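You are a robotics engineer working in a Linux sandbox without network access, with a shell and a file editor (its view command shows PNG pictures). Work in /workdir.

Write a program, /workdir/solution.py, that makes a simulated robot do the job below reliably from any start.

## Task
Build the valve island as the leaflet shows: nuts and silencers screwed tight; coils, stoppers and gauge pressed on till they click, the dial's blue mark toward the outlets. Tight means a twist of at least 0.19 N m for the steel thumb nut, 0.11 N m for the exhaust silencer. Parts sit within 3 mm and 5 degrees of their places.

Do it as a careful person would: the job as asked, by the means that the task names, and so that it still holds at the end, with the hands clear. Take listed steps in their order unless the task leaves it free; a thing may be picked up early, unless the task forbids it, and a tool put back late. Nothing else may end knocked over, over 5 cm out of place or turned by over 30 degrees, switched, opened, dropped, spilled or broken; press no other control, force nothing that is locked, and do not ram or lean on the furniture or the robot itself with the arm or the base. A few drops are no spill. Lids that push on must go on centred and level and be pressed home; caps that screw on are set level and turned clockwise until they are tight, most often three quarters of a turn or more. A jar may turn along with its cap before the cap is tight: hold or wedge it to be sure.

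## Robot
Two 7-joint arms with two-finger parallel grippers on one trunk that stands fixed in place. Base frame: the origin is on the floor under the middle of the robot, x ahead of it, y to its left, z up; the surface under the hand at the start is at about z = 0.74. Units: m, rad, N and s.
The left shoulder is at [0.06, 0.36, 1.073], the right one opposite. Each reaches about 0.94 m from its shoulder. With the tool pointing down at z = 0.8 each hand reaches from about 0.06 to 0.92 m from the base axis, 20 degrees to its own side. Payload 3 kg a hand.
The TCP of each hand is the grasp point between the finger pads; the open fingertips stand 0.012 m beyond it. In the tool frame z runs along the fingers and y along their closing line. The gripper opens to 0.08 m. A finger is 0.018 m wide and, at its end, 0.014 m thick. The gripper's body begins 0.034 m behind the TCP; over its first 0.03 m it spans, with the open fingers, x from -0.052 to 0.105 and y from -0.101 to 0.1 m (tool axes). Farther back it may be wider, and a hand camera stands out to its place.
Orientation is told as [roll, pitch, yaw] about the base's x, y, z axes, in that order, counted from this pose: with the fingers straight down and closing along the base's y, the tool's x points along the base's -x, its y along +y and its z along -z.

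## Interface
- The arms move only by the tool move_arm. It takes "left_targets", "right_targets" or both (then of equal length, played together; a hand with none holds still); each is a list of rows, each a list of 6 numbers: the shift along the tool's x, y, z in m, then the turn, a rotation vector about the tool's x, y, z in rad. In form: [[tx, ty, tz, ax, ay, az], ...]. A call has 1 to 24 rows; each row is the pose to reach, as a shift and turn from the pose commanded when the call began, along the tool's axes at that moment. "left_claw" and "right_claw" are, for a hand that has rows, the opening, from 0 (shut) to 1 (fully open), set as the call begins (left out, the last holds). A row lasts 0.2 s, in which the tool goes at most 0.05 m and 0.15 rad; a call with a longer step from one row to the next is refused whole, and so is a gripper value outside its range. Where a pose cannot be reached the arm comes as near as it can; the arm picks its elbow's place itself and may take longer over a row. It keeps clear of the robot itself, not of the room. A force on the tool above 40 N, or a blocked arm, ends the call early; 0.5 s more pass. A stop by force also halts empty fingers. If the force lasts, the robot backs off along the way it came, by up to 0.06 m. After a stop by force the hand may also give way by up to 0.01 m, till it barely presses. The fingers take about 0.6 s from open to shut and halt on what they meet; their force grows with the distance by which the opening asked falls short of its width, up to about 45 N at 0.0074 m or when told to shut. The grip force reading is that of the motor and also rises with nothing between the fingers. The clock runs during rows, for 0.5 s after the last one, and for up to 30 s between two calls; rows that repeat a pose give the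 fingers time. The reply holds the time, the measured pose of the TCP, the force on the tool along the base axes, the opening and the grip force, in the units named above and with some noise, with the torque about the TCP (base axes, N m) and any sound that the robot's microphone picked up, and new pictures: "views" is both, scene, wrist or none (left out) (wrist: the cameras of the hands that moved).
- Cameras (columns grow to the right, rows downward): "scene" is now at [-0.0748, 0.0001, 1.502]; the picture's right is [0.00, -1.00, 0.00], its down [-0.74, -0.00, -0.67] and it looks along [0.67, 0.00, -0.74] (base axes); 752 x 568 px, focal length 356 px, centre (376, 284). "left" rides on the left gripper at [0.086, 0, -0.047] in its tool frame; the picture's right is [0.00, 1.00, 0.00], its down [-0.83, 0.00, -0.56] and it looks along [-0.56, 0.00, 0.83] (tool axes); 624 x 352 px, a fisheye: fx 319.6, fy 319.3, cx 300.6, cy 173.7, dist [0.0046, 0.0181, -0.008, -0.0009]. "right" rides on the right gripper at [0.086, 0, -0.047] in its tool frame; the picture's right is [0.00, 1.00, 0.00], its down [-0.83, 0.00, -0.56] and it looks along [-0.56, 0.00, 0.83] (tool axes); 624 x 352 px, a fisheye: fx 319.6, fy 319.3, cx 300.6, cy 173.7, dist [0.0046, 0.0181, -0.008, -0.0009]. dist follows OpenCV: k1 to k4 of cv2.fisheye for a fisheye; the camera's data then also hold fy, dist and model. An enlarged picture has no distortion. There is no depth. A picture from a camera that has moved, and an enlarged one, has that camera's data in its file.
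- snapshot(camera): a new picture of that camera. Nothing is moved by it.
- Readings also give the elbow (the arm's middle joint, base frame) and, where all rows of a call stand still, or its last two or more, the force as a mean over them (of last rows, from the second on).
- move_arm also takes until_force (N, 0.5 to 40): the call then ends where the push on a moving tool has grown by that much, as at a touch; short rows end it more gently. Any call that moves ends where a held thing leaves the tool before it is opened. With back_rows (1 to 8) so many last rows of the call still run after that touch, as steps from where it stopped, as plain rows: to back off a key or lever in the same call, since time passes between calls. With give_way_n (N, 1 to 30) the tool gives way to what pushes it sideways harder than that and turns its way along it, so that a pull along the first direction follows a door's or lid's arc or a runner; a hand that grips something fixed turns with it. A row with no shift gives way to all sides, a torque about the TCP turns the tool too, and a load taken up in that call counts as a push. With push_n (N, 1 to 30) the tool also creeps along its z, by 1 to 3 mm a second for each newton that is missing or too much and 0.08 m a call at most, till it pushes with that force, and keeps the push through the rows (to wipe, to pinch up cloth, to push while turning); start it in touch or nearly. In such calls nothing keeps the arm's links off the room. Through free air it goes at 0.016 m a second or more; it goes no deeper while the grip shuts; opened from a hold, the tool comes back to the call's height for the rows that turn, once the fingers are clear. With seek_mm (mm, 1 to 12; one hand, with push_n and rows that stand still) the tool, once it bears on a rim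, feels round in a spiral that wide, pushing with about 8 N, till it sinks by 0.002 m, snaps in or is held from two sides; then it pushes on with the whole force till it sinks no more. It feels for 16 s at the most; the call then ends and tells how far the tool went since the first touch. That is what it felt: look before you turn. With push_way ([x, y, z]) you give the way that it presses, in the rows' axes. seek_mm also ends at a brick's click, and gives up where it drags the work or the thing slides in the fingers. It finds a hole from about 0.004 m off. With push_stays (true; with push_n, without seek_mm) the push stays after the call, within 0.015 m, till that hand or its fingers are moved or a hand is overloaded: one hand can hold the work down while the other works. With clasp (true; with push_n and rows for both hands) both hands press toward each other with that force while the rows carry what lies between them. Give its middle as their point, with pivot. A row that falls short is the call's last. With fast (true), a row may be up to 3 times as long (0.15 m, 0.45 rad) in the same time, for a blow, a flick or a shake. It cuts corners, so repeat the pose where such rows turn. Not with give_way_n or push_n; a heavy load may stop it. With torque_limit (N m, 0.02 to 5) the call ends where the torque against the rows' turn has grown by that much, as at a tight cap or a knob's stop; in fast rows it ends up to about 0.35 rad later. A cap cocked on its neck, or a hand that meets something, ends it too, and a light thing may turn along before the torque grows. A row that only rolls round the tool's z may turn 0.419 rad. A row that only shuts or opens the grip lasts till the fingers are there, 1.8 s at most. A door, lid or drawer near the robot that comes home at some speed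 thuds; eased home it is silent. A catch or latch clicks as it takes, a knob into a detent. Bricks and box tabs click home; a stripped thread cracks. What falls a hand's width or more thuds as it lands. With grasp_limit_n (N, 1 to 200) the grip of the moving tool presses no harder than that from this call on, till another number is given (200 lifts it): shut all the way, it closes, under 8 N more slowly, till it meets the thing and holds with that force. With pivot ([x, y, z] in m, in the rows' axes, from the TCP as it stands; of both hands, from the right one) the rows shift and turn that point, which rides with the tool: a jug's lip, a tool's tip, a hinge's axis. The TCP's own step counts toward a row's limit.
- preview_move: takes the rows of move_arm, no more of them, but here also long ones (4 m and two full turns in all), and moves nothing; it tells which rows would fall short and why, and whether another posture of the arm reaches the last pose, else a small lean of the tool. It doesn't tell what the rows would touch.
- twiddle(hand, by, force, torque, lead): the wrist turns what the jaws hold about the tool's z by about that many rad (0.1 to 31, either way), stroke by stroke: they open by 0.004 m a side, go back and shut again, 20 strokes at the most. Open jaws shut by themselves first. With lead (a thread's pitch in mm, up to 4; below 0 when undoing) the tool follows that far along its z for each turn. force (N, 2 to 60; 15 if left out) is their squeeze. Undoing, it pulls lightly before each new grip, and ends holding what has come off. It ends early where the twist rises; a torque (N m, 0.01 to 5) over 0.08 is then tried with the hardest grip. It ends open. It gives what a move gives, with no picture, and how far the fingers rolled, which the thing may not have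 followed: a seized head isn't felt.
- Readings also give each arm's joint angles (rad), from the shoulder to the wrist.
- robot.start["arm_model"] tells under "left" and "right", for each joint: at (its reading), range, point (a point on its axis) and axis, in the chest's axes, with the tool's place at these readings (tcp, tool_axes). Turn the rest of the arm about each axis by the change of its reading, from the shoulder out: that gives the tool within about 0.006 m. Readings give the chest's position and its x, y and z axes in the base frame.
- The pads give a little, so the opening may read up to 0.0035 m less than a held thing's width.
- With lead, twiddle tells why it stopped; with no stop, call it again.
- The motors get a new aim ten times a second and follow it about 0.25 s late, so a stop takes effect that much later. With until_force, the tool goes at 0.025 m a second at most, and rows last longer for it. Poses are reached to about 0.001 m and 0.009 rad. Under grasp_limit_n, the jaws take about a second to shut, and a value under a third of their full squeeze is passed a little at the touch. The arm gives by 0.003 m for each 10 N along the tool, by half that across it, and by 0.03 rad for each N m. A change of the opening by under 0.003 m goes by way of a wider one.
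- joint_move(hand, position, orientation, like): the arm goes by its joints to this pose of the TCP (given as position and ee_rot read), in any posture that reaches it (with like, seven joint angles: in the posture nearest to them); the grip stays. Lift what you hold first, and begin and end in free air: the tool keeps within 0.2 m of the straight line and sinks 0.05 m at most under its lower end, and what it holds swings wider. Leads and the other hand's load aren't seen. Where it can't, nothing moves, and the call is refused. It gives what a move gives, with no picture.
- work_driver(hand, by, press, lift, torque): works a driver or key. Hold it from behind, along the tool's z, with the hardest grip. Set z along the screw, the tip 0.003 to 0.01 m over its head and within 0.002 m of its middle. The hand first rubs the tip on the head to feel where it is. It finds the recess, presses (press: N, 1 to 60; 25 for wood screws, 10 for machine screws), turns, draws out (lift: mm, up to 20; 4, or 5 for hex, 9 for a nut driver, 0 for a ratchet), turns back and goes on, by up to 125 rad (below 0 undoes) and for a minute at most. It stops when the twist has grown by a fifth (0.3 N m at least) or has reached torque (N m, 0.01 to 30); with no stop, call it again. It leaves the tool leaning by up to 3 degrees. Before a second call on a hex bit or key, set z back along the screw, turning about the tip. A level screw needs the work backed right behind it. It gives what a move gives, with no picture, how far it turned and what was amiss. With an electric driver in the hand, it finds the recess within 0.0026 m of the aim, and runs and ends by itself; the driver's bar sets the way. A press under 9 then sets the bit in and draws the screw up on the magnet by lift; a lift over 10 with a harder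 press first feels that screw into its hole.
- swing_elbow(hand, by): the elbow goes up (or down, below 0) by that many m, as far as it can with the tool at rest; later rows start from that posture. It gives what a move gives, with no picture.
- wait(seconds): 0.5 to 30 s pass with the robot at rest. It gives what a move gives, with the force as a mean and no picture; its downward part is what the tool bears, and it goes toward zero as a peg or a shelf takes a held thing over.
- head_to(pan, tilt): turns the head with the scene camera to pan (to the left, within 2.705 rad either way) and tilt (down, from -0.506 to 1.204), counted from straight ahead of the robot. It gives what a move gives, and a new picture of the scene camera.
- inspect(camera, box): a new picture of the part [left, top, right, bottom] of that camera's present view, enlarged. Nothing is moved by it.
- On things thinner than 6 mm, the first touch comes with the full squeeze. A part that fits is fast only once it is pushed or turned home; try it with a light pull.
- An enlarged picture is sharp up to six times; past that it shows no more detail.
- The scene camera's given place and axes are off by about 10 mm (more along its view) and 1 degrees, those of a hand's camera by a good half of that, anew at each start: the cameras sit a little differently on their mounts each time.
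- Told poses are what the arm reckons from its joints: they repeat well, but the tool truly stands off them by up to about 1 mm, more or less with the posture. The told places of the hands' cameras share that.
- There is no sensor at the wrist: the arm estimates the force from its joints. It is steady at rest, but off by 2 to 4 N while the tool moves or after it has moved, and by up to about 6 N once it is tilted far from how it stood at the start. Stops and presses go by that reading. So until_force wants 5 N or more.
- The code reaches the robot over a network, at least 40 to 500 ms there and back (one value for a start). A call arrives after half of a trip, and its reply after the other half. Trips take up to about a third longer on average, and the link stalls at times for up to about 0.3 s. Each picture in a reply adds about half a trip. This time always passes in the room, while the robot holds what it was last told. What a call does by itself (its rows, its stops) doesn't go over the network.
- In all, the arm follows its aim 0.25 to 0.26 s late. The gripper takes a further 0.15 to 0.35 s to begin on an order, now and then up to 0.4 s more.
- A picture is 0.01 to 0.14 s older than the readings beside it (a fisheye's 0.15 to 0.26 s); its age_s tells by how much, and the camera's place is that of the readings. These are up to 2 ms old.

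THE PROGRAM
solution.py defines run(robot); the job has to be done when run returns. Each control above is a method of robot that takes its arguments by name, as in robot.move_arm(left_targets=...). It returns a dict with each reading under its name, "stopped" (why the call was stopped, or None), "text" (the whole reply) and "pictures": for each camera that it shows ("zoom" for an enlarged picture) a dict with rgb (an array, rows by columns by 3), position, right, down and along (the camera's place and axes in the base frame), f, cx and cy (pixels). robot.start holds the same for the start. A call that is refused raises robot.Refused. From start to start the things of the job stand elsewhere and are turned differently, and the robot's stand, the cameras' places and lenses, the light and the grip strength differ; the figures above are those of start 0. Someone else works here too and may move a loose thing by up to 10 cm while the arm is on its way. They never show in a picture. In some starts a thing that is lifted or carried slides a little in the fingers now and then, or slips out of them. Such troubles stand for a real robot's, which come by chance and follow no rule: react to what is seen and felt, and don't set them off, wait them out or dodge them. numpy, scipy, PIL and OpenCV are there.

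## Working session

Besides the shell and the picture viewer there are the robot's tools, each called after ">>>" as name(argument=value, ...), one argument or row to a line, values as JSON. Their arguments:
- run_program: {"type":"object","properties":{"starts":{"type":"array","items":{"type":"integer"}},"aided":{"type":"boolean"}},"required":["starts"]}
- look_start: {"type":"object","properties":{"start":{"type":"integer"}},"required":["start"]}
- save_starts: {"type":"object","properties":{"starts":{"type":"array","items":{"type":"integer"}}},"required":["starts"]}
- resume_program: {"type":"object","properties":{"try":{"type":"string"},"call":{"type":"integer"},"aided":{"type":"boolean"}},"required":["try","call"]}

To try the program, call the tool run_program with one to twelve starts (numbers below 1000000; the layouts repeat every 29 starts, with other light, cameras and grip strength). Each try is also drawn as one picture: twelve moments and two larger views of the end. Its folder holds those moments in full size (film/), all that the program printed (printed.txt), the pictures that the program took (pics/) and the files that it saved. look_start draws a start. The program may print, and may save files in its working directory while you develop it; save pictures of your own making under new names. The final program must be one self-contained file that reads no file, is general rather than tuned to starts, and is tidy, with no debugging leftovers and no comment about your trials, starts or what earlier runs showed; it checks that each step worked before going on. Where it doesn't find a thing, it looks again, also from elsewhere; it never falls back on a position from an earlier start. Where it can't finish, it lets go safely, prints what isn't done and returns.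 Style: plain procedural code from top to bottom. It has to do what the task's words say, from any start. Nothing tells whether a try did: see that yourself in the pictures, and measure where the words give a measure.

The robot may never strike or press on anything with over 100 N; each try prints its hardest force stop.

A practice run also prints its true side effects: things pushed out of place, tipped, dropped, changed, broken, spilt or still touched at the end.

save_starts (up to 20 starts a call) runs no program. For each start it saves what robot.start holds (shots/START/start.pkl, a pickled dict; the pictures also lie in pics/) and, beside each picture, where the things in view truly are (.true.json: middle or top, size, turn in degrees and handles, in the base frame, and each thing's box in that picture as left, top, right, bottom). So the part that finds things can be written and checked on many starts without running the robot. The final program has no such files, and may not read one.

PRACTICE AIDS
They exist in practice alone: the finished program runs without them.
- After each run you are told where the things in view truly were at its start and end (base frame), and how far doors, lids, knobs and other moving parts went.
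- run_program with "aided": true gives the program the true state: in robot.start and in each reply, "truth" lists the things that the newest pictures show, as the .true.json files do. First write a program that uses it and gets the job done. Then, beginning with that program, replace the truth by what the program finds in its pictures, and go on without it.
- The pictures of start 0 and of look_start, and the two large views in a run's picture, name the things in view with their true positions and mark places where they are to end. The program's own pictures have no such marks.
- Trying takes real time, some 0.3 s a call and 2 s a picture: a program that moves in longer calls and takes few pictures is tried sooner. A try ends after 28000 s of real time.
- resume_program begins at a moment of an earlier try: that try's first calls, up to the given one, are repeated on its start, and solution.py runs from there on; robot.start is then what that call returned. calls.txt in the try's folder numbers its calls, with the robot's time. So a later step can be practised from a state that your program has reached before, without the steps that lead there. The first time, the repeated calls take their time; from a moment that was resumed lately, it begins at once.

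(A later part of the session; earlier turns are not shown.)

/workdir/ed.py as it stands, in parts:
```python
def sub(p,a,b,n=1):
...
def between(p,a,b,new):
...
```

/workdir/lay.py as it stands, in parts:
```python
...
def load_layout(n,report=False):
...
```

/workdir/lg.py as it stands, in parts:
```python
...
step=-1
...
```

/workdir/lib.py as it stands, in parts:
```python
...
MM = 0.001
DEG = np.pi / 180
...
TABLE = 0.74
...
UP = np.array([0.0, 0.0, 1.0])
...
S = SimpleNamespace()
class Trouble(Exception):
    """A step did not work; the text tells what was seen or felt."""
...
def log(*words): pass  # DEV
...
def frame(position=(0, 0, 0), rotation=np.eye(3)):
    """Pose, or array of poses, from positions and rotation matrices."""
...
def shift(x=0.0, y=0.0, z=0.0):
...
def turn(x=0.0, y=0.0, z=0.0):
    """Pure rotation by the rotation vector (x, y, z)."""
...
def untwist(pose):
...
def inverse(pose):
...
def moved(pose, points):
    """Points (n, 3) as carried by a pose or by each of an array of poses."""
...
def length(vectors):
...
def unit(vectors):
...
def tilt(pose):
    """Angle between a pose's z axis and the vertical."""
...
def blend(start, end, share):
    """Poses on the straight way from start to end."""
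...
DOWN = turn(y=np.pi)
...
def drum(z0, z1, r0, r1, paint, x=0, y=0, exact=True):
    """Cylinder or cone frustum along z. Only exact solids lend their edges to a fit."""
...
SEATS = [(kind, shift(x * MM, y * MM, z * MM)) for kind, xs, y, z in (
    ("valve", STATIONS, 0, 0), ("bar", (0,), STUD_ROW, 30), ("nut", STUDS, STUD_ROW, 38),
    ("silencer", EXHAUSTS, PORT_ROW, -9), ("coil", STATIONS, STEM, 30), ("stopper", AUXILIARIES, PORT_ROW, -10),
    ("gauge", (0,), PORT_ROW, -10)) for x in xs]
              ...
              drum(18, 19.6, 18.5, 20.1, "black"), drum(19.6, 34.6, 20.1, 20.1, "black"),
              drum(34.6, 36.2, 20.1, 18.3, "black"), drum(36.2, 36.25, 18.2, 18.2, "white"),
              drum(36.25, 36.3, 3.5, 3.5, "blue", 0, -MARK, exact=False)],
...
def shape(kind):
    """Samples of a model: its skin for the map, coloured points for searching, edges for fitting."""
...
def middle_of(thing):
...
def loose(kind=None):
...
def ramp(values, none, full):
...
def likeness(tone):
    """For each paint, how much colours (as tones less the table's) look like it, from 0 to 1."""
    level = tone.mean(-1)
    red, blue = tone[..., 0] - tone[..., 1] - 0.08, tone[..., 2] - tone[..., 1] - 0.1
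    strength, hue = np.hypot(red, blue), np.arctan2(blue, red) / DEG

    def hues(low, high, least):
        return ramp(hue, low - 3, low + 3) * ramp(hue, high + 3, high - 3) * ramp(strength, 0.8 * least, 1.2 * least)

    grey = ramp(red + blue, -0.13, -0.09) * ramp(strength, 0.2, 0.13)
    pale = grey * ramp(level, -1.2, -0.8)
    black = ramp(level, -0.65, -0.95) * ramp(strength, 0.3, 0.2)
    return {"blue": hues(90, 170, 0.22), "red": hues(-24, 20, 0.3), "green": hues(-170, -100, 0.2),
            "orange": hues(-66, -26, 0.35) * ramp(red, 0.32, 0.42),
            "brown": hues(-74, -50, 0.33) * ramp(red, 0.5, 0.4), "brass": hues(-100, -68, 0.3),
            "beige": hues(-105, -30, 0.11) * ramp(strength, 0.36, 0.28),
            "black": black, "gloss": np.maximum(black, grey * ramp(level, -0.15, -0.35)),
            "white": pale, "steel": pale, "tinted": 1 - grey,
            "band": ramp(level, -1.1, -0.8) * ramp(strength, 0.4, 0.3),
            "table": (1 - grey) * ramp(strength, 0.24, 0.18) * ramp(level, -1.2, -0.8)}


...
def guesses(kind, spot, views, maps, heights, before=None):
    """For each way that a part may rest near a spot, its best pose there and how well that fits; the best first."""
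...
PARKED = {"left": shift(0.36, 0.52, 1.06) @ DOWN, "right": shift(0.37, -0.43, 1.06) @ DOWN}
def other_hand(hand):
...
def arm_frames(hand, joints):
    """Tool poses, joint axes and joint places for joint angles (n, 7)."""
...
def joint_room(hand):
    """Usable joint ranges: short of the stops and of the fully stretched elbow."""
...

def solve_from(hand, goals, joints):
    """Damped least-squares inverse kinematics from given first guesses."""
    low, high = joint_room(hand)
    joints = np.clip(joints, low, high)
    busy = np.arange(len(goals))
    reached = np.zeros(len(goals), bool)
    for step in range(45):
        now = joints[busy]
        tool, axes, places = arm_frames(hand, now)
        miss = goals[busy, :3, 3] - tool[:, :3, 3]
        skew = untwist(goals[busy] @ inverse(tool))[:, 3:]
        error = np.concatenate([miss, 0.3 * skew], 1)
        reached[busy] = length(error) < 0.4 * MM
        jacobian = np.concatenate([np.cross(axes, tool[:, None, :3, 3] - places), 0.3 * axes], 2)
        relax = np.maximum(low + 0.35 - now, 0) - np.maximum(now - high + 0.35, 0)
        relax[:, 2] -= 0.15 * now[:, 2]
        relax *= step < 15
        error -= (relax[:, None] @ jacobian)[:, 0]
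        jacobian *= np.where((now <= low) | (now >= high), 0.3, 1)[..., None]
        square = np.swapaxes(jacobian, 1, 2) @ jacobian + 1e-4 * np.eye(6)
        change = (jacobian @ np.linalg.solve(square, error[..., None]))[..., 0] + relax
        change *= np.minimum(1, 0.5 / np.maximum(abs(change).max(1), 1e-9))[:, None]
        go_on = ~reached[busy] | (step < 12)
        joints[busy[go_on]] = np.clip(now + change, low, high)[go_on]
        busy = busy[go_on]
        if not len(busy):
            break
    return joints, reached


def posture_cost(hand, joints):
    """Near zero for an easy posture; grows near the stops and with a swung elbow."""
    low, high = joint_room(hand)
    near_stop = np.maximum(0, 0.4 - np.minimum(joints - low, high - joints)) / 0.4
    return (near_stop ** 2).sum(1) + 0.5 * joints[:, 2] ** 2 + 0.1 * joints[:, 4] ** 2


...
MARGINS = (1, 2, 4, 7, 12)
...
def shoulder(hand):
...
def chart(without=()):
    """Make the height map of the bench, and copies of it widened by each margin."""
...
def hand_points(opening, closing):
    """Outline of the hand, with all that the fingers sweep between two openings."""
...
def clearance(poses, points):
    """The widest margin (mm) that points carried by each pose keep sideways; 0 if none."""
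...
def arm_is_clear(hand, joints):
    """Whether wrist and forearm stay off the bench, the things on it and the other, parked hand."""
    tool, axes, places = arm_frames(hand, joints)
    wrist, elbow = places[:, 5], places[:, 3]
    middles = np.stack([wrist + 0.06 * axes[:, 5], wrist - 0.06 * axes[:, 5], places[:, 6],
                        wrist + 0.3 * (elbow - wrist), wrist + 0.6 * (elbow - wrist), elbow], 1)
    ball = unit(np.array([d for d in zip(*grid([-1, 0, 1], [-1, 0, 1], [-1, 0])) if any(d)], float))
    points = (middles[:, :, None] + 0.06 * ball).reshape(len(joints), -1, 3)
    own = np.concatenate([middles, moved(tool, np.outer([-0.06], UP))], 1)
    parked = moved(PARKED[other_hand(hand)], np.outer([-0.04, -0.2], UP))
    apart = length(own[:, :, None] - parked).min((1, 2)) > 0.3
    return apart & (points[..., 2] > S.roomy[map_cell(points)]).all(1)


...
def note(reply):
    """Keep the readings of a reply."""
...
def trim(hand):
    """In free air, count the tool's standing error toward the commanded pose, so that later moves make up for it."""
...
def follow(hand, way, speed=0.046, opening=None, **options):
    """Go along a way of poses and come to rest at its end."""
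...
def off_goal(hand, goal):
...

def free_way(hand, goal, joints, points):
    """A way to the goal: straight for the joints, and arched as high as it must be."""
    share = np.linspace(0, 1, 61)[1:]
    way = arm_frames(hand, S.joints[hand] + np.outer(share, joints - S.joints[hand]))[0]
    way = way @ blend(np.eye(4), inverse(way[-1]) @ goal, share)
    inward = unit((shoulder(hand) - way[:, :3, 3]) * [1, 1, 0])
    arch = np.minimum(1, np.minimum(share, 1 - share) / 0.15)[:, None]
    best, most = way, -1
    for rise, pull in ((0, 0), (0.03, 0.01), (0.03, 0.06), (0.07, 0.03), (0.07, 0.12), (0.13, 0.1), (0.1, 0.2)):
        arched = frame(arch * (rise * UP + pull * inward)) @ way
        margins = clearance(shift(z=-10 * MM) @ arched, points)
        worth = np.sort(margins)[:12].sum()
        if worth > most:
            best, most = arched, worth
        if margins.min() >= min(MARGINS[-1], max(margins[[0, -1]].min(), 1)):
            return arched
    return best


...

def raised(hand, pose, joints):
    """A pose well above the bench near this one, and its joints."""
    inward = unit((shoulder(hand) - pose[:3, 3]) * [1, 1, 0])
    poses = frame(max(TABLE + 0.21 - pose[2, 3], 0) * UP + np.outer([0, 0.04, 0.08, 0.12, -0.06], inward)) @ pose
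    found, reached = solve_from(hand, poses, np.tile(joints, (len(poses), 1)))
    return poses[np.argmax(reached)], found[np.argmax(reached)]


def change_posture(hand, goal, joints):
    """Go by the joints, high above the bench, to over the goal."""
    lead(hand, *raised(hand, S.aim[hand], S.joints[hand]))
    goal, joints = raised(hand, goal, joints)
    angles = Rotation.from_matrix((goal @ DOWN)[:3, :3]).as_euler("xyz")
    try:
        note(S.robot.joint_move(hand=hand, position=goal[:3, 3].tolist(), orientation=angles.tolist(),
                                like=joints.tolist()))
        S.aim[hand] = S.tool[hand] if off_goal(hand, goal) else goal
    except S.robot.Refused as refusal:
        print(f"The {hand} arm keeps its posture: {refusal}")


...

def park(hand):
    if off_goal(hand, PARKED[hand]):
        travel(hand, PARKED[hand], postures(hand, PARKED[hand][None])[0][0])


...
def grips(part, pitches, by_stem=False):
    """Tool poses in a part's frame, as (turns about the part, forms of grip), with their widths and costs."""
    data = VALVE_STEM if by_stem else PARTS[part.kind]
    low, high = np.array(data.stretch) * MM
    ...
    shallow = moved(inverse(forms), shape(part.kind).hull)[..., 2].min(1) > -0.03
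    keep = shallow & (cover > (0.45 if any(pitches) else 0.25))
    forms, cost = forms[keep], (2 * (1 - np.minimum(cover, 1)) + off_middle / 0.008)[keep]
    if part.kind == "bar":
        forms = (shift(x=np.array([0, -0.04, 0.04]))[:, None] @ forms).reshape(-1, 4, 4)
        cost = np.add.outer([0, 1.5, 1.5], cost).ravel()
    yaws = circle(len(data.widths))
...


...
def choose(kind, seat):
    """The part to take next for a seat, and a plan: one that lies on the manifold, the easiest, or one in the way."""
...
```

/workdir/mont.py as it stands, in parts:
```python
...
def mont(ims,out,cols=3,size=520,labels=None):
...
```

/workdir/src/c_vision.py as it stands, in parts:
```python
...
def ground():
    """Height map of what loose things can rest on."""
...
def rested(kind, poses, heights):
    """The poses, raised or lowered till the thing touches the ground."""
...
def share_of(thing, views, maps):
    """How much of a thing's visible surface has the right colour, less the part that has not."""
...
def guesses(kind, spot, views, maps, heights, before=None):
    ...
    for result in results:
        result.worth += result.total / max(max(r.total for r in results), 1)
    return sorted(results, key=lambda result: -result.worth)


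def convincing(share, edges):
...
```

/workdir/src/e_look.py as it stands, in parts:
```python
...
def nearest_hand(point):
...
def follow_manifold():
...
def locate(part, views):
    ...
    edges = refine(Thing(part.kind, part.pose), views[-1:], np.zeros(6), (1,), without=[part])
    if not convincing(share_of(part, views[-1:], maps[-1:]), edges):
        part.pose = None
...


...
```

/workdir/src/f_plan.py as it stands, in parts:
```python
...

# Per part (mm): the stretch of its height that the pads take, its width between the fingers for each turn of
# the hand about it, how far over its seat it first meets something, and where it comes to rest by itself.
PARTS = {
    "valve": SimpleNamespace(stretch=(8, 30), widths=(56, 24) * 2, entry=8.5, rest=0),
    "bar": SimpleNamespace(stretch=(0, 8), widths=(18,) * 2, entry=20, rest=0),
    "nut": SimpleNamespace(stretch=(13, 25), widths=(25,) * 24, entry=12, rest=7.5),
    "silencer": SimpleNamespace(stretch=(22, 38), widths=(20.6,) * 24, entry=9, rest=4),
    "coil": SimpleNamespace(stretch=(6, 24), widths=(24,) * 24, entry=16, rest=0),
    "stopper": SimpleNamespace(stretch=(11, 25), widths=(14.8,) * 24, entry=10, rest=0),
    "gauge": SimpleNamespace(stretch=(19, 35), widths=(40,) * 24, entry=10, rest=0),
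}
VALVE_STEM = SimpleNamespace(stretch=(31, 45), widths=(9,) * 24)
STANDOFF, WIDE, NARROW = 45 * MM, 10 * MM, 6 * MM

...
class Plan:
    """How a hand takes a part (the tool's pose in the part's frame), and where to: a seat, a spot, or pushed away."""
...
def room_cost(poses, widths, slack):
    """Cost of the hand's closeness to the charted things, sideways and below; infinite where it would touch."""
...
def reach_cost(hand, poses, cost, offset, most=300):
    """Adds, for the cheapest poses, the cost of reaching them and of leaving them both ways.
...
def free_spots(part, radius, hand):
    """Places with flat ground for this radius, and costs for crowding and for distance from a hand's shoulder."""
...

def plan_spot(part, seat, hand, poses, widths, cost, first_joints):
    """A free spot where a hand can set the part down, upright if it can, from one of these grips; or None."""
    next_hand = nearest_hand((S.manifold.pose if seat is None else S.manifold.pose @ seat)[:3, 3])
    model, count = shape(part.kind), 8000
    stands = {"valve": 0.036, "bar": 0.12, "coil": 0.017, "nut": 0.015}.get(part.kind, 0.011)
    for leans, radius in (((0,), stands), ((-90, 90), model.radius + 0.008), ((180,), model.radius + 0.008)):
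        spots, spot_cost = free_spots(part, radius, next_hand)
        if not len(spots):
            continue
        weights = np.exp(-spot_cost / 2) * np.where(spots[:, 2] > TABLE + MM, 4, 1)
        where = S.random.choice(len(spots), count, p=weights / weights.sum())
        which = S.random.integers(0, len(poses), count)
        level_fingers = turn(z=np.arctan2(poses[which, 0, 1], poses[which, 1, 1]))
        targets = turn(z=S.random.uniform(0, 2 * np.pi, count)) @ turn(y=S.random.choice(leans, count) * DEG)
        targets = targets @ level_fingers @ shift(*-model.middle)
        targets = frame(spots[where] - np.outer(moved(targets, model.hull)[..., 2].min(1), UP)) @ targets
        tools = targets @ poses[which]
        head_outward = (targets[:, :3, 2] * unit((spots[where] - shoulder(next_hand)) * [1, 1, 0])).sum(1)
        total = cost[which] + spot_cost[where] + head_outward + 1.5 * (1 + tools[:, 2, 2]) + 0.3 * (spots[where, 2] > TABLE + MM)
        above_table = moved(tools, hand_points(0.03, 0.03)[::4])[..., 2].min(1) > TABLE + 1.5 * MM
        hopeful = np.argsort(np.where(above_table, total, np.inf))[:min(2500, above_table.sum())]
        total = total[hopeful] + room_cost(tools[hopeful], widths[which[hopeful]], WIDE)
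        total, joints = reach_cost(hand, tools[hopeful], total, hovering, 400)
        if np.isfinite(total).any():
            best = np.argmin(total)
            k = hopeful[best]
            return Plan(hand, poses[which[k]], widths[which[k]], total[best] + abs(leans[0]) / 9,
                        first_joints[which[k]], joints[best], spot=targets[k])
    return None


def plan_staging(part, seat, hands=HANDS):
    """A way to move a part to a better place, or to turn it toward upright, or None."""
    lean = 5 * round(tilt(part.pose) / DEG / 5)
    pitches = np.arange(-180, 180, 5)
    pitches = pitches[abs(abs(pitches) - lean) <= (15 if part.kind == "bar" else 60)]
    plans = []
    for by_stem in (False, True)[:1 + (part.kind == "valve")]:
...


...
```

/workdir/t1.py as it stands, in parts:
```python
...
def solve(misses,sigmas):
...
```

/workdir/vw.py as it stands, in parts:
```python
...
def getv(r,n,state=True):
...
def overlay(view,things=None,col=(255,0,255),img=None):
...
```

```bash
cd /workdir; cat dev/exp1.py; grep -h EXP runs/014_start8/log.txt | sed 's/^\[[^]]*\] //' | cut -c1-130 | head -60
```

```text
def _angle(kind, part):
    photograph(nearest_hand(middle_of(part)), middle_of(part), 0.05)
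    name = {'nut': 'steel thumb nut', 'silencer': 'exhaust silencer'}[kind]
    T = _D.truth['things'] if isinstance(_D.truth, dict) else _D.truth
    t = min([t for t in T if t['name'] == name], key=lambda t: length(np.array(t['centre']) - middle_of(part)))
    return t['yaw'], t['foot_top_z']
_fit = fit
def fit(kind, seat, gap):
    _fit(kind, seat, gap)
    if S.step == 9 and _os.getcwd().split('start')[-1] in ('8', '0') and _D.left > 0:
        _D.left = 0; _exp()
def _exp():
    robot = S.robot
    for part in (fitted('silencer')[0], min(fitted('nut'), key=lambda p: -p.seat[0, 3])):
        poses, widths, cost = grips(part, (0,)); chart(without=[part])
        room = room_cost(part.pose @ poses, widths, NARROW)
        cost = cost + room + 4 * np.isinf(room).mean(0) + sum(np.isinf(np.roll(room, k, 0)) for k in range(-4, 5)) / 4
        hand = nearest_hand(middle_of(part)); total, joints = reach_cost(hand, part.pose @ poses, cost, backed_off)
        best = np.unravel_index(np.argmin(total), cost.shape)
        travel(hand, backed_off(part.pose @ poses[best]), joints[best], widths[best] + NARROW)
        log("EXP", part.kind, _angle(part.kind, part), poses[best][2, 3])
        close_on(hand, part, poses[best], widths[best]); centre, width = S.aim[hand], S.width[hand]; now = 0
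        for limit in (.1, .15, .2, .25, .3, .35, .4, .5, .3, .25, .2):
            out = []
            for rep in range(2):
                now, _ = roll(hand, centre, now, -0.5 + 0.13 * rep, 0.41, opening=width + 7 * MM)
                now = roll(hand, centre, now, now + .1, .41)[0]
                set_fingers(hand, 0, force=200); w = S.width[hand]; start = now
                now, stop = roll(hand, centre, now, now + .7, .04, torque_limit=limit)
                out.append((round(now - start, 2), stop, round(w / MM, 1)))
            log("EXP", limit, out, _angle(part.kind, part))
        now, _ = roll(hand, centre, now, 0, 0.41, opening=width + 7 * MM)
        for tq in (.2, .3):
            r = note(robot.twiddle(hand=hand, by=1.0, torque=tq, lead=1.25)); S.aim[hand] = S.tool[hand]
            log("EXP", [l for l in r['text'].split('\n') if not l.startswith(('clock', 'left_', 'right_', 'chest', 'head'))], _angle(part.kind, part))
        let_go(hand, NARROW)
EXP silencer (-177.0, [0.757, 0.797]) 0.0316
EXP 0.1 [((0.1), True, 20.3), ((0.02), True, 20.5)] (-175.0, [0.757, 0.797])
EXP 0.15 [((0.39), True, 20.3), ((0.23), True, 20.5)] (-177.0, [0.757, 0.797])
EXP 0.2 [((0.39), True, 20.3), ((0.25), True, 20.5)] (-177.0, [0.757, 0.797])
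EXP 0.25 [((0.42), True, 20.3), ((0.25), True, 20.5)] (-177.0, [0.757, 0.797])
EXP 0.3 [((0.7), False, 20.3), ((0.29), True, 20.5)] (-177.0, [0.757, 0.797])
EXP 0.35 [((0.7), False, 20.3), ((0.7), False, 20.5)] (-177.0, [0.757, 0.797])
EXP 0.4 [((0.7), False, 20.3), ((0.7), False, 20.5)] (-177.0, [0.757, 0.797])
EXP 0.5 [((0.7), False, 20.3), ((0.7), False, 20.5)] (-177.0, [0.757, 0.797])
EXP 0.3 [((0.7), False, 20.3), ((0.7), False, 20.5)] (-177.0, [0.757, 0.797])
EXP 0.25 [((0.39), True, 20.3), ((0.27), True, 20.5)] (-177.0, [0.757, 0.797])
EXP 0.2 [((0.62), True, 20.3), ((0.27), True, 20.5)] (-177.0, [0.757, 0.797])
EXP ['fingers rolled: 0.995', 'strokes: 1'] (-177.0, [0.757, 0.797])
EXP ['fingers rolled: 0.035', 'strokes: 2', 'stopped: the twist at the wrist rose to the torque asked for'] (-177.0, [0.757, 0.797
EXP nut (53.0, [0.804, 0.829]) 0.022600000000000006
EXP 0.1 [((0.26), True, 25.4), ((0.13), True, 25.4)] (53.0, [0.804, 0.829])
EXP 0.15 [((0.27), True, 25.4), ((0.51), True, 25.1)] (53.0, [0.804, 0.829])
EXP 0.2 [((0.7), False, 25.4), ((0.45), True, 25.4)] (53.0, [0.804, 0.829])
EXP 0.25 [((0.29), True, 25.4), ((0.7), False, 25.4)] (53.0, [0.804, 0.829])
EXP 0.3 [((0.7), False, 25.4), ((0.7), False, 25.4)] (53.0, [0.804, 0.829])
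EXP 0.35 [((0.7), False, 25.4), ((0.7), False, 25.4)] (53.0, [0.804, 0.829])
EXP 0.4 [((0.7), False, 25.4), ((0.7), False, 25.4)] (53.0, [0.804, 0.829])
EXP 0.5 [((0.7), False, 25.4), ((0.7), False, 25.4)] (53.0, [0.804, 0.829])
EXP 0.3 [((0.7), False, 25.4), ((0.7), False, 25.4)] (53.0, [0.804, 0.829])
EXP 0.25 [((0.7), False, 25.4), ((0.15), True, 25.4)] (53.0, [0.804, 0.829])
EXP 0.2 [((0.28), True, 25.4), ((0.16), True, 25.1)] (53.0, [0.804, 0.829])
EXP ['fingers rolled: 0.995', 'strokes: 2'] (53.0, [0.804, 0.829])
EXP ['fingers rolled: 0.995', 'strokes: 2'] (53.0, [0.804, 0.829])
```

```bash
cd /workdir; python3 lg.py 015_start6 6 9 "stroke|rolls|torque|\(\[" 200 | head -60
```

```text
[288 v77 874s r1275 c307] ===== 6 nut [102. -14. 38.]
[293 v79] > [([0.6, -0.6, 2.2], 0.01, 0.0)]
[294 v79] > [([0.4, -1.8, 1.4], 0.08, 0.2)]
[299 v80] > [([0.1, 0.3, 0.0], 0.04, 29.0)]
[300 v80] > [([0.3, 0.1, 1.4], 0.02, 29.2)]
[301 v80] > ['force ', ([0.3, -0.5, 0.4], 0.11, 29.1)]
[301 v80] rolls -2.1 2.9 6.283185307179586
[313 v82] > [([0.5, 0.3, 1.1], 0.04, 0.1)]
[314 v82] > [([-1.1, -0.6, 0.8], 0.04, 0.0)]
[315 v82] rolls -3.4 1.6 34.945657281751686
[341 v82] > ['torque ', ([-1.1, 1.8, 1.0], -0.24, 29.3)]
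[341 v82] stroke 0.3 0.04 True 25.1
[344 v82] > ['torque ', ([-0.5, 0.6, 1.0], -0.03, 29.1)]
[344 v82] stroke 0.25 0.02 True 25.1
[347 v83 1021s r1487 c318] ===== 7 nut [-102. -14. 38.]
[351 v84] > [([-0.6, -1.0, 2.2], 0.17, 0.1)]
[352 v84] > [([0.8, -1.2, -0.6], 0.15, 0.1)]
[353 v84] rolls -2.6 2.4 6.888655268344169
[361 v84] > ['torque ', ([-0.2, -0.8, 2.6], -0.15, 28.9)]
[361 v84] stroke 0.3 0.54 True 25.1
[364 v84] > ['torque ', ([0.7, -0.1, 1.4], -0.02, 29.0)]
[364 v84] stroke 0.25 0.12 True 25.1
[367 v85 1065s r1543 c320] ===== 8 nut [102. -14. 38.]
[371 v86] > [([-2.6, -0.9, 0.3], 0.12, 0.0)]
[372 v86] > [([-0.4, -2.8, 0.6], 0.05, 0.1)]
[373 v86] rolls -3.6 1.4 0.2629040192746006
[378 v86] > ['torque ', ([-0.5, 0.8, 1.1], -0.04, 28.8)]
[378 v86] stroke 0.3 0.02 True 25.4
[381 v86] > ['torque ', ([0.7, -0.8, 1.9], -0.33, 29.9)]
[381 v86] stroke 0.25 0.02 True 25.4
[384 v87 1094s r1577 c323] ===== 9 silencer [-95. -66. -9.]
[392 v89] > [([0.2, 0.6, 1.3], 0.18, 0.0)]
[393 v89] > [([0.0, 0.0, 1.1], 0.02, 0.1)]
[398 v90] > [([0.5, 0.2, 0.0], -0.02, 29.1)]
[399 v90] > [([0.1, 1.1, -0.4], 0.07, 28.8)]
[400 v90] > ['force ', ([-0.6, 1.6, 0.7], 0.07, 29.3)]
[400 v90] rolls -1.3 0.4 6.283185307179586
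[421 v92] > [([-0.6, -0.4, 2.3], 0.13, 0.0)]
[422 v92] > [([-0.8, -0.4, 0.4], 0.14, 0.1)]
[423 v92] rolls -1.0 0.7000000000000001 17.461193217755792
[458 v92] > ['torque ', ([-0.5, -2.3, 1.2], -0.15, 28.3)]
[458 v92] stroke 0.2 0.02 True 19.8
[461 v92] > ['torque ', ([0.4, -0.9, 0.6], 0.03, 28.6)]
[461 v92] stroke 0.2 0.04 True 20.1
```

```bash
cd /workdir
cat > t33.py <<'E'
from vw import *
a=[getv('015_start19',41),getv('015_start19',42)]; ims=[overlay(a[1]),a[1].rgb]; b=getv('015_start6',65); ims+=[b.rgb,overlay(b)]
mont(ims,'v/m.png',4,480,[1,2,3,4])
E
python3 t33.py
```

```text
(no output)
```

View /workdir/v/m.png

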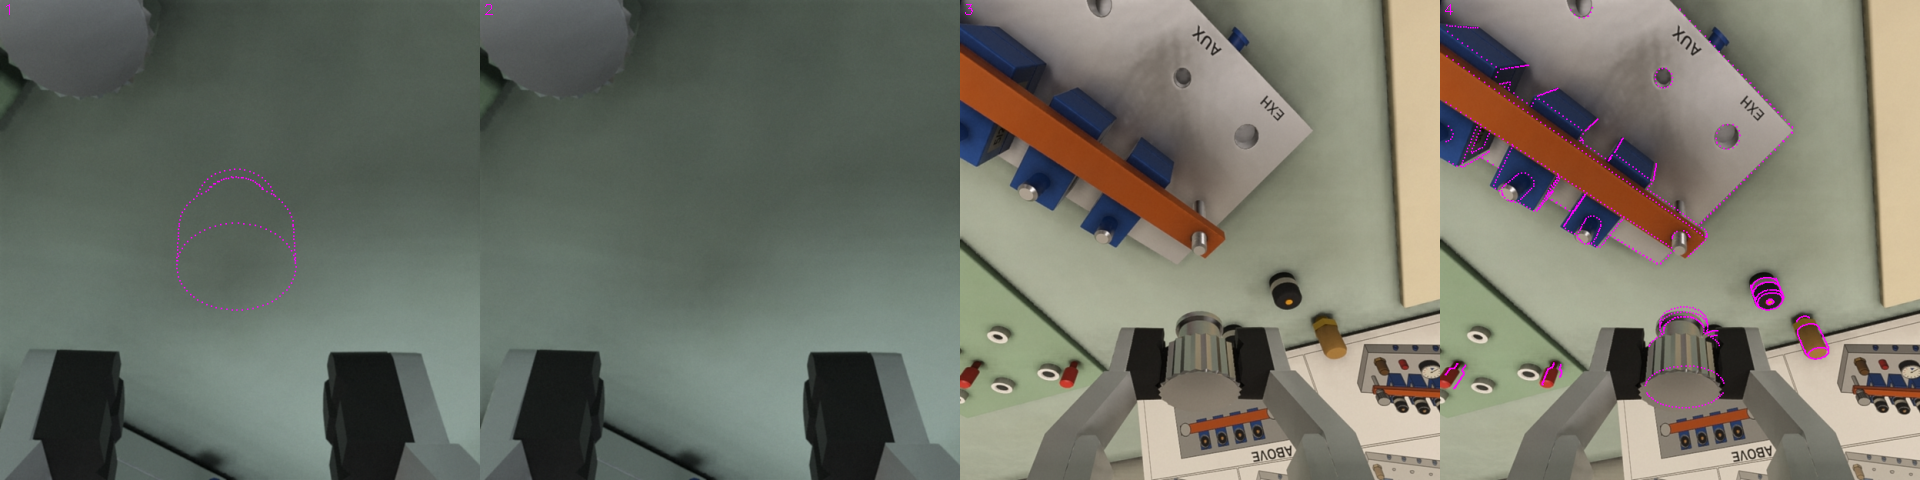

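```bash
cd /workdir; cp -r src /tmp/src_015; grep -h "posture" runs/015_start2/log.txt | cut -c1-160; cat ed.py; cat > /tmp/e1.py <<'E'
from ed import *
p='src/d_arm.py'
between(p,'def solve_from','def posture_cost','''def tool_misses(hand, joints, goals):
    """How each joint would move the tool, and how far that is from its goal; a radian counts as 0.3 m."""
    tool, axes, places = arm_frames(hand, joints)
    jacobian = np.concatenate([np.cross(axes, tool[:, None, :3, 3] - places), 0.3 * axes], 2)
    return jacobian, np.c_[goals[:, :3, 3] - tool[:, :3, 3], 0.3 * untwist(goals @ inverse(tool))[:, 3:]]


def least_motion(jacobian, error):
    square = np.swapaxes(jacobian, 1, 2) @ jacobian + 1e-4 * np.eye(6)
    return (jacobian @ np.linalg.solve(square, error[..., None]))[..., 0]


def solve_from(hand, goals, joints):
    """Damped least-squares inverse kinematics from given first guesses."""
    low, high = joint_room(hand)
    joints = np.clip(joints, low, high)
    busy = np.arange(len(goals))
    reached = np.zeros(len(goals), bool)
    for step in range(45):
        now = joints[busy]
        jacobian, error = tool_misses(hand, now, goals[busy])
        reached[busy] = length(error) < 0.4 * MM
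        relax = np.maximum(low + 0.35 - now, 0) - np.maximum(now - high + 0.35, 0)
        relax[:, 2] -= 0.15 * now[:, 2]
        relax *= step < 15
        error -= (relax[:, None] @ jacobian)[:, 0]
        change = least_motion(jacobian * np.where((now <= low) | (now >= high), 0.3, 1)[..., None], error) + relax
        change *= np.minimum(1, 0.5 / np.maximum(abs(change).max(1), 1e-9))[:, None]
        go_on = ~reached[busy] | (step < 12)
        joints[busy[go_on]] = np.clip(now + change, low, high)[go_on]
        busy = busy[go_on]
        if not len(busy):
            break
    return joints, reached


def led_joints(hand, way):
    """The joints along a way of tool poses. Led by its tool, an arm moves its joints as little as it can."""
    joints = [S.joints[hand][None]]
    for pose in np.repeat(way, 2, 0):
        joints.append(joints[-1] + least_motion(*tool_misses(hand, joints[-1], pose[None])))
    return np.vstack(joints)


''')
sub(p,'''    """Whether wrist and forearm stay off the bench, the things on it and the other, parked hand."""''','''    """Whether wrist, forearm and elbow stay off the bench, the things on it, the walls and the other, parked hand."""''')
sub(p,'''                        wrist + 0.3 * (elbow - wrist), wrist + 0.6 * (elbow - wrist), elbow], 1)''','''                        wrist + 0.3 * (elbow - wrist), wrist + 0.6 * (elbow - wrist),
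                        elbow + 0.05 * axes[:, 3], elbow - 0.05 * axes[:, 3]], 1)''')
between(p,'def free_way','def raised','''def free_way(hand, goal, joints, opening):
    """A way for the tool and what it holds to a goal: straight for the joints, and arched as high as it must be."""
    held = S.held[hand]
    chart(without=[held.part] if held else [])
    points = hand_points(max(S.width[hand], opening or 0), S.width[hand])
    if held:
        points = np.vstack([points, moved(held.pose, shape(held.part.kind).points)])
    share = np.linspace(0, 1, 61)[1:]
    way = arm_frames(hand, S.joints[hand] + np.outer(share, joints - S.joints[hand]))[0]
    way = way @ blend(np.eye(4), inverse(way[-1]) @ goal, share)
    inward = unit((shoulder(hand) - way[:, :3, 3]) * [1, 1, 0])
    arch = np.minimum(1, np.minimum(share, 1 - share) / 0.15)[:, None]
    best, most = way, -1
    for rise, pull in ((0, 0), (0.03, 0.01), (0.03, 0.06), (0.07, 0.03), (0.07, 0.12), (0.13, 0.1), (0.1, 0.2)):
        arched = frame(arch * (rise * UP + pull * inward)) @ way
        margins = clearance(shift(z=-10 * MM) @ arched, points)
        worth = np.sort(margins)[:12].sum()
        if worth > most:
            best, most = arched, worth
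        if margins.min() >= min(MARGINS[-1], max(margins[[0, -1]].min(), 1)):
            return arched
    return best


def lead(hand, way, opening=None):
    """Lead the tool along a way through free air."""
    if stop := follow(hand, way, opening=opening)["stopped"]:
        raise Trouble(f"the {hand} hand was stopped on its way ({stop})")


def leads_well(hand, way, joints):
    """Whether the arm, led along a way, keeps clear and within its ranges, and ends in about this posture."""
    led, (low, high) = led_joints(hand, way), S.arm_model[hand].range.T
    clear = arm_is_clear(hand, led)
    log("led", abs(led[-1] - joints).max().round(2), clear.mean().round(2), ((led > low) & (led < high)).all())  # DEV
    return (abs(led[-1] - joints).max() < 0.6 and ((led > low) & (led < high)).all()
            and clear[min(np.argmax(clear), 20):].all())


''')
between(p,'def change_posture','def park','''def swing(hand, goal, joints):
    """One call of joint_move. Tells whether the robot found a way."""
    angles = Rotation.from_matrix((goal @ DOWN)[:3, :3]).as_euler("xyz")
    try:
        reply = note(S.robot.joint_move(hand=hand, position=goal[:3, 3].tolist(), orientation=angles.tolist(),
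                                        like=joints.tolist()))
    except S.robot.Refused:
        log("refused", S.joints[hand], joints)  # DEV
        return False
    S.aim[hand] = S.tool[hand] if off_goal(hand, goal) else goal
    if reply["stopped"]:
        raise Trouble(f"the {hand} arm was stopped in a change of posture ({reply['stopped']})")
    return True


def change_posture(hand, goal, joints):
    """Go by the joints, high above the bench, to over the goal; if need be in short legs."""
    log("posture", S.joints[hand], joints)  # DEV
    lead(hand, free_way(hand, *raised(hand, S.aim[hand], S.joints[hand]), None))
    goal, joints = raised(hand, goal, joints)
    if not swing(hand, goal, joints):
        legs = np.linspace(S.joints[hand], joints, 5)[1:]
        arrived = [swing(hand, *raised(hand, pose, leg)) for pose, leg in zip(arm_frames(hand, legs)[0], legs)]
        if not arrived[-1]:
            raise Trouble(f"the {hand} arm finds no way to change its posture")


def travel(hand, goal, joints, opening=None):
    """Take the hand to a pose in free air: by the joints where leading the tool would swing the elbow astray."""
    if goal is not PARKED[hand]:
        park(other_hand(hand))
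    way = free_way(hand, goal, joints, opening)
    if leads_well(hand, way, joints):
        lead(hand, way, opening)
    if off_goal(hand, goal) or abs(S.joints[hand] - joints).max() > 0.8:
        change_posture(hand, goal, joints)
        lead(hand, free_way(hand, goal, joints, opening), opening)
    if off_goal(hand, goal):
        raise Trouble(f"the {hand} hand did not arrive")
    trim(hand)


''')
p='src/f_plan.py'
sub(p,'''    keep = shallow & (cover > (0.45 if any(pitches) else 0.25))
''','''    keep = shallow & (cover > (0.45 if any(pitches) else 0.25))
    if by_stem:
        keep &= moved(forms, np.array([[-9, 0, 12], [9, 0, 12]]) * MM)[..., 2].min(1) > low
''')
p='src/b_models.py'
sub(p,'drum(36.2, 36.25, 18.2, 18.2, "white")','drum(36.2, 36.25, 18.2, 18.2, "dial")')
p='src/c_vision.py'
sub(p,'''            "white": pale, "steel": pale, "tinted": 1 - grey,
''','''            "white": pale, "steel": pale, "tinted": 1 - grey,
            "dial": ramp(level, -1.2, -0.8) * ramp(strength, 0.26, 0.18),
''')
E
python3 /tmp/e1.py 2>&1 || PYTHONPATH=. python3 /tmp/e1.py; cat build.py lib.py | head -30
```

```text
[91 v29 261s r483 c106] posture True [-0.    1.16 -0.13  1.05  1.38  0.57  1.46] [ 0.86  0.76 -0.03  1.64 -0.42  1.53 -0.39]
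[118 v34 325s r564 c114] posture False [ 0.24  0.91  0.79  1.28 -0.89  1.01 -2.24] [ 0.78  0.73 -0.03  1.33 -0.17  0.82 -2.55]
[546 v87 1282s r1816 c220] posture False [ 0.35  0.69  0.73  1.85 -1.12  1.25 -0.71] [ 1.08  0.54 -0.12  1.9  -0.67  0.95 -0.92]
def sub(p,a,b,n=1):
    p='/workdir/'+p; s=open(p).read(); assert s.count(a)==n,(p,a,s.count(a)); open(p,'w').write(s.replace(a,b))
def between(p,a,b,new):
    p='/workdir/'+p; s=open(p).read(); i=s.index(a); j=s.index(b,i) if b else len(s); open(p,'w').write(s[:i]+new+s[j:])
import sys,glob
txt='\n\n'.join(open(f).read().rstrip('\n')+'\n' for f in sorted(glob.glob('/workdir/src/*.py')))
open('/workdir/lib.py','w').write(txt)
if len(sys.argv)==1: txt=''.join(l for l in txt.splitlines(True) if '# DEV' not in l)
for f in sys.argv[1:]: txt+='\n\n'+open('/workdir/dev/'+f+'.py').read()
open('/workdir/solution.py','w').write(txt)
compile(txt,'solution.py','exec')
"""Build the valve island: valves, clamp bar, nuts, silencers, coils, stoppers, gauge.

Every thing on the bench has a small solid model, which is matched to the
pictures first by its colours and then by its edges. The same models give a
height map that keeps the hands clear. A part that cannot be taken from above
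by a hand that also reaches its seat is first stood up on a free spot.

Poses are 4 x 4 matrices in the base frame; lengths are in metres, except in
the model tables, which are in millimetres.
"""
from dataclasses import dataclass
from types import SimpleNamespace

import cv2
import numpy as np
from scipy.optimize import least_squares
from scipy.spatial.transform import Rotation

MM = 0.001
DEG = np.pi / 180
MM_DEG = np.repeat([MM, DEG], 3)
TABLE = 0.74
HANDS = ("left", "right")
```

```bash
cd /workdir; cat > /tmp/e2.py <<'E'
from ed import *
p='src/d_arm.py'
sub(p,'''    if leads_well(hand, way, joints):
        lead(hand, way, opening)
    if off_goal(hand, goal) or abs''','''    if direct := leads_well(hand, way, joints):
        lead(hand, way, opening)
    if not direct or off_goal(hand, goal) or abs''')
p='src/c_vision.py'
sub(p,'''"dial": ramp(level, -1.2, -0.8) * ramp(strength, 0.26, 0.18),''','''"dial": np.maximum(pale, ramp(level, -1.2, -0.8) * ramp(strength, 0.26, 0.18) / 2),''')
sub(p,'''        result.worth += result.total / max(max(r.total for r in results), 1)
''','''        result.worth += result.total / max(max(r.total for r in results), 50)
''')
p='src/e_look.py'
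sub(p,'''    if not convincing(share_of(part, views[-1:], maps[-1:]), edges):''','''    if edges < 0.7 and not convincing(share_of(part, views[-1:], maps[-1:]), edges):''')
p='src/f_plan.py'
between(p,'def plan_spot','def plan_staging','''def plan_spot(part, seat, hand, poses, widths, cost, first_joints):
    """A free spot where a hand can set the part down, upright if it can, from one of these grips; or None.

    A part that rights itself may be let go a few degrees short of how it is to rest.
    """
    next_hand = nearest_hand((S.manifold.pose if seat is None else S.manifold.pose @ seat)[:3, 3])
    model, data, count = shape(part.kind), PARTS[part.kind], 8000
    lying = model.radius + 0.008
    for lean, slack, radius in ((0, data.slack, data.stand * MM), (90, 14, lying), (180, 0, lying)):
        spots, spot_cost = free_spots(part, radius, next_hand)
        if not len(spots):
            continue
        weights = np.exp(-spot_cost / 2) * np.where(spots[:, 2] > TABLE + MM, 4, 1)
        where = S.random.choice(len(spots), count, p=weights / weights.sum())
        spots, spot_cost, which = spots[where], spot_cost[where], S.random.integers(0, len(poses), count)
        short = slack * S.random.choice([-1, -0.5, 0, 0, 0.5, 1], count)
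        leans = turn(y=(lean * S.random.choice([-1, 1], count) + short) * DEG)
        level_fingers = turn(z=np.arctan2(poses[which, 0, 1], poses[which, 1, 1]))
        targets = turn(z=S.random.uniform(0, 2 * np.pi, count)) @ leans @ level_fingers @ shift(*-model.middle)
        targets = frame(spots - np.outer(moved(targets, model.hull)[..., 2].min(1), UP)) @ targets
        tools = targets @ poses[which]
        head_outward = (targets[:, :3, 2] * unit((spots - shoulder(next_hand)) * [1, 1, 0])).sum(1)
        total = cost[which] + spot_cost + head_outward + 1.5 * (1 + tools[:, 2, 2]) + abs(short) / 4
        total += 0.3 * (spots[:, 2] > TABLE + MM)
        above_table = moved(tools, hand_points(0.03, 0.03)[::4])[..., 2].min(1) > TABLE + 1.5 * MM
        hopeful = np.argsort(np.where(above_table, total, np.inf))[:min(2500, above_table.sum())]
        total = total[hopeful] + room_cost(tools[hopeful], widths[which[hopeful]], WIDE)
        total, joints = reach_cost(hand, tools[hopeful], total, hovering, 400)
        if np.isfinite(total).any():
            best = np.argmin(total)
            k = hopeful[best]
            return Plan(hand, poses[which[k]], widths[which[k]], total[best] + lean / 9,
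                        first_joints[which[k]], joints[best], spot=targets[k])
    return None


''')
between(p,'# Per part (mm)','VALVE_STEM','''# Per part (mm): the stretch of its height that the pads take, its width between the fingers for each turn of
# the hand about it, how far over its seat it first meets something, where it comes to rest there by itself,
# the radius of the ground that it needs to stand on, and the lean (degrees) from which it rights itself.
PARTS = {
    "valve": SimpleNamespace(stretch=(8, 30), widths=(56, 24) * 2, entry=8.5, rest=0, stand=36, slack=8),
    "bar": SimpleNamespace(stretch=(0, 8), widths=(18,) * 2, entry=20, rest=0, stand=120, slack=0),
    "nut": SimpleNamespace(stretch=(13, 25), widths=(25,) * 24, entry=12, rest=7.5, stand=15, slack=12),
    "silencer": SimpleNamespace(stretch=(22, 38), widths=(20.6,) * 24, entry=9, rest=4, stand=11, slack=0),
    "coil": SimpleNamespace(stretch=(6, 24), widths=(24,) * 24, entry=16, rest=0, stand=17, slack=14),
    "stopper": SimpleNamespace(stretch=(11, 25), widths=(14.8,) * 24, entry=10, rest=0, stand=11, slack=0),
    "gauge": SimpleNamespace(stretch=(19, 35), widths=(40,) * 24, entry=10, rest=0, stand=11, slack=0),
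}
''')
E
PYTHONPATH=. python3 /tmp/e2.py; python3 build.py hooks; cat > t34.py <<'E'
from lay import *
import time,sys
lib.head_views=lambda: (_ for _ in ()).throw(Trouble('missing'))
def settle(part):
    t=tilt(part.pose); r=np.round(t/(np.pi/2))*np.pi/2
    if abs(t-r)>1e-3:
        ax=unit(np.cross(UP,part.pose[:3,2])); m=middle_of(part); part.pose=shift(*m)@turn(*(ax*(r-t)))@shift(*-m)@part.pose
    part.pose=rested(part.kind,part.pose[None],ground())[0]
rng=np.random.default_rng(int(sys.argv[3]) if len(sys.argv)>3 else 0)
for n in eval(sys.argv[1]):
  for kind,ang in eval(sys.argv[2]):
    load_layout(n); t0=time.process_time()
    k=[i for i,(a,_) in enumerate(SEATS) if a==kind][-1]
    for a,seat in SEATS[:k]:
        p=loose(a)[0]; p.seat=seat
    follow_manifold(); part=loose(kind)[0]; seat=SEATS[k][1]
    sp,_=free_spots(part,.035,'left'); sp=sp[sp[:,2]<TABLE+MM]; s=sp[rng.integers(len(sp))]
    part.pose=rested(kind,(shift(*s)@turn(z=rng.uniform(0,7))@turn(y=ang*DEG)@turn(z=rng.integers(4)*np.pi/2)@shift(*-shape(kind).middle))[None],ground())[0]
    txt=f'{n} {kind} {s[:2].round(2)}'
    try:
        for k in range(6):
            p,plan=choose(kind,seat)
            txt+=f' {plan.hand[0].upper()}{plan.cost:.0f}'
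            if plan.seat is not None: break
            if plan.push is not None: txt+=' PUSH'; p.pose=shift(*plan.push)@p.pose; continue
            txt+=f'[{p.kind[:3]*(p.kind!=kind)}{tilt(p.pose)/DEG:.0f}>{tilt(plan.spot)/DEG:.0f} z{(moved(plan.spot,shape(p.kind).hull)[:,2].min()-TABLE)*1e3:.0f}]'
            p.pose=plan.spot; settle(p)
        else: txt+=' LOOP'
    except Trouble as e: txt+=' FAIL '+str(e)[:20]
    print(txt,f'{time.process_time()-t0:.0f}s',flush=True)
E
K="[(k,a) for k in ('nut','coil','stopper','silencer','gauge','valve') for a in (90,180)]"; (python3 t34.py "[16,3]" "$K" 1 > /tmp/a.txt 2>&1 &  python3 t34.py "[8,19]" "$K" 2 > /tmp/b.txt 2>&1; wait); cat /tmp/a.txt /tmp/b.txt
```

```text
16 nut [ 0.46 -0.07] L5[90>12 z0] R1 5s
16 nut [0.49 0.44] L22[180>180 z0] L22[180>180 z0] R22[180>180 z0] R22[180>180 z0] R22[180>180 z0] L22[180>180 z0] LOOP 39s
16 coil [ 0.62 -0.44] R6[90>7 z0] R1 3s
16 coil [0.54 0.12] R15[180>104 z0] R5[90>7 z8] R1 11s
16 stopper [0.56 0.  ] R10[90>90 z0] R5[90>0 z8] R1 10s
16 stopper [0.48 0.09] L21[180>180 z0] L21[180>180 z0] L21[180>180 z0] L21[180>180 z0] L21[180>180 z0] L21[180>180 z0] LOOP 42s
16 silencer [ 0.52 -0.  ] R6[90>0 z8] R0 5s
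16 silencer [0.56 0.02] L16[180>104 z0] L2[90>0 z0] R1 9s
16 gauge [0.41 0.11] R2[90>0 z0] R2 4s
16 gauge [ 0.54 -0.06] L14[180>97 z8] L2[90>0 z0] L2 9s
16 valve [ 0.43 -0.  ] R2[90>0 z8] R1 7s
16 valve [0.43 0.22] L11[180>90 z0] R2[90>0 z0] R1 13s
3 nut [ 0.46 -0.23] R4[90>6 z0] R1 4s
3 nut [ 0.48 -0.14] R22[180>180 z0] R19[180>104 z8] R5[90>6 z8] R1 12s
3 coil [ 0.4  -0.07] R10[90>90 z0] L4[90>0 z8] L1 7s
3 coil [0.42 0.26] L14[180>104 z8] L5[90>0 z8] L1 6s
3 stopper [0.68 0.07] L10[90>90 z8] L5[90>0 z8] L1 5s
3 stopper [ 0.46 -0.28] R21[180>180 z0] R21[180>180 z0] R21[180>180 z0] R21[180>180 z0] R21[180>180 z0] R21[180>180 z0] LOOP 25s
3 silencer [0.45 0.28] L3[90>0 z8] L0 3s
3 silencer [ 0.48 -0.1 ] L16[180>104 z8] L3[90>0 z0] L0 5s
3 gauge [0.66 0.22] L2[90>0 z8] L2 3s
3 gauge [ 0.46 -0.07] L13[180>97 z8] L2[90>0 z8] L2 5s
3 valve [ 0.49 -0.25] R5[90>0 z0] R1 3s
3 valve [0.69 0.01] L11[180>90 z8] L2[90>0 z0] L1 8s
8 nut [ 0.57 -0.19] R4[90>6 z0] R1 5s
8 nut [0.45 0.14] L22[180>180 z0] L22[180>180 z0] R21[180>104 z8] L4[90>6 z0] R1 23s
8 coil [0.74 0.35] L6[90>14 z0] R1 4s
8 coil [ 0.43 -0.05] R15[180>104 z0] R6[90>7 z8] R1 9s
8 stopper [ 0.43 -0.36] R5[90>0 z8] R1 3s
8 stopper [0.42 0.11] L21[180>180 z0] L21[180>180 z0] L21[180>180 z0] L21[180>180 z0] L21[180>180 z0] L21[180>180 z0] LOOP 45s
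8 silencer [ 0.4  -0.43] R2[90>0 z0] R0 4s
8 silencer [0.65 0.35] L15[180>104 z0] L3[90>0 z0] R1 8s
8 gauge [ 0.5  -0.17] R2[90>0 z0] R2 6s
8 gauge [ 0.47 -0.54] R13[180>97 z0] R2[90>0 z0] R2 7s
8 valve [ 0.4  -0.28] R4[90>0 z0] R1 5s
8 valve [ 0.41 -0.1 ] R10[180>90 z0] R2[90>0 z0] R1 13s
19 nut [ 0.48 -0.24] R4[90>6 z8] R1 3s
19 nut [0.46 0.02] R19[180>104 z8] R7[90>12 z8] R1 10s
19 coil [ 0.48 -0.35] R5[90>7 z8] R1 3s
19 coil [ 0.44 -0.31] R14[180>104 z0] R5[90>7 z8] R1 7s
19 stopper [ 0.5  -0.15] R10[90>90 z0] R5[90>0 z8] R1 6s
19 stopper [ 0.45 -0.52] R21[180>180 z0] R21[180>180 z0] R21[180>180 z0] R21[180>180 z0] R21[180>180 z0] R21[180>180 z0] LOOP 26s
19 silencer [0.45 0.02] L2[90>0 z0] R1 3s
19 silencer [0.43 0.28] L15[180>104 z0] L3[90>0 z0] R1 7s
19 gauge [ 0.5  -0.21] R2[90>0 z0] R2 4s
19 gauge [0.45 0.16] L13[180>97 z0] R2[90>0 z0] R2 6s
19 valve [0.44 0.11] R4[90>4 z0] R1 4s
19 valve [ 0.43 -0.22] R12[180>90 z0] R3[90>0 z0] R1 9s
```

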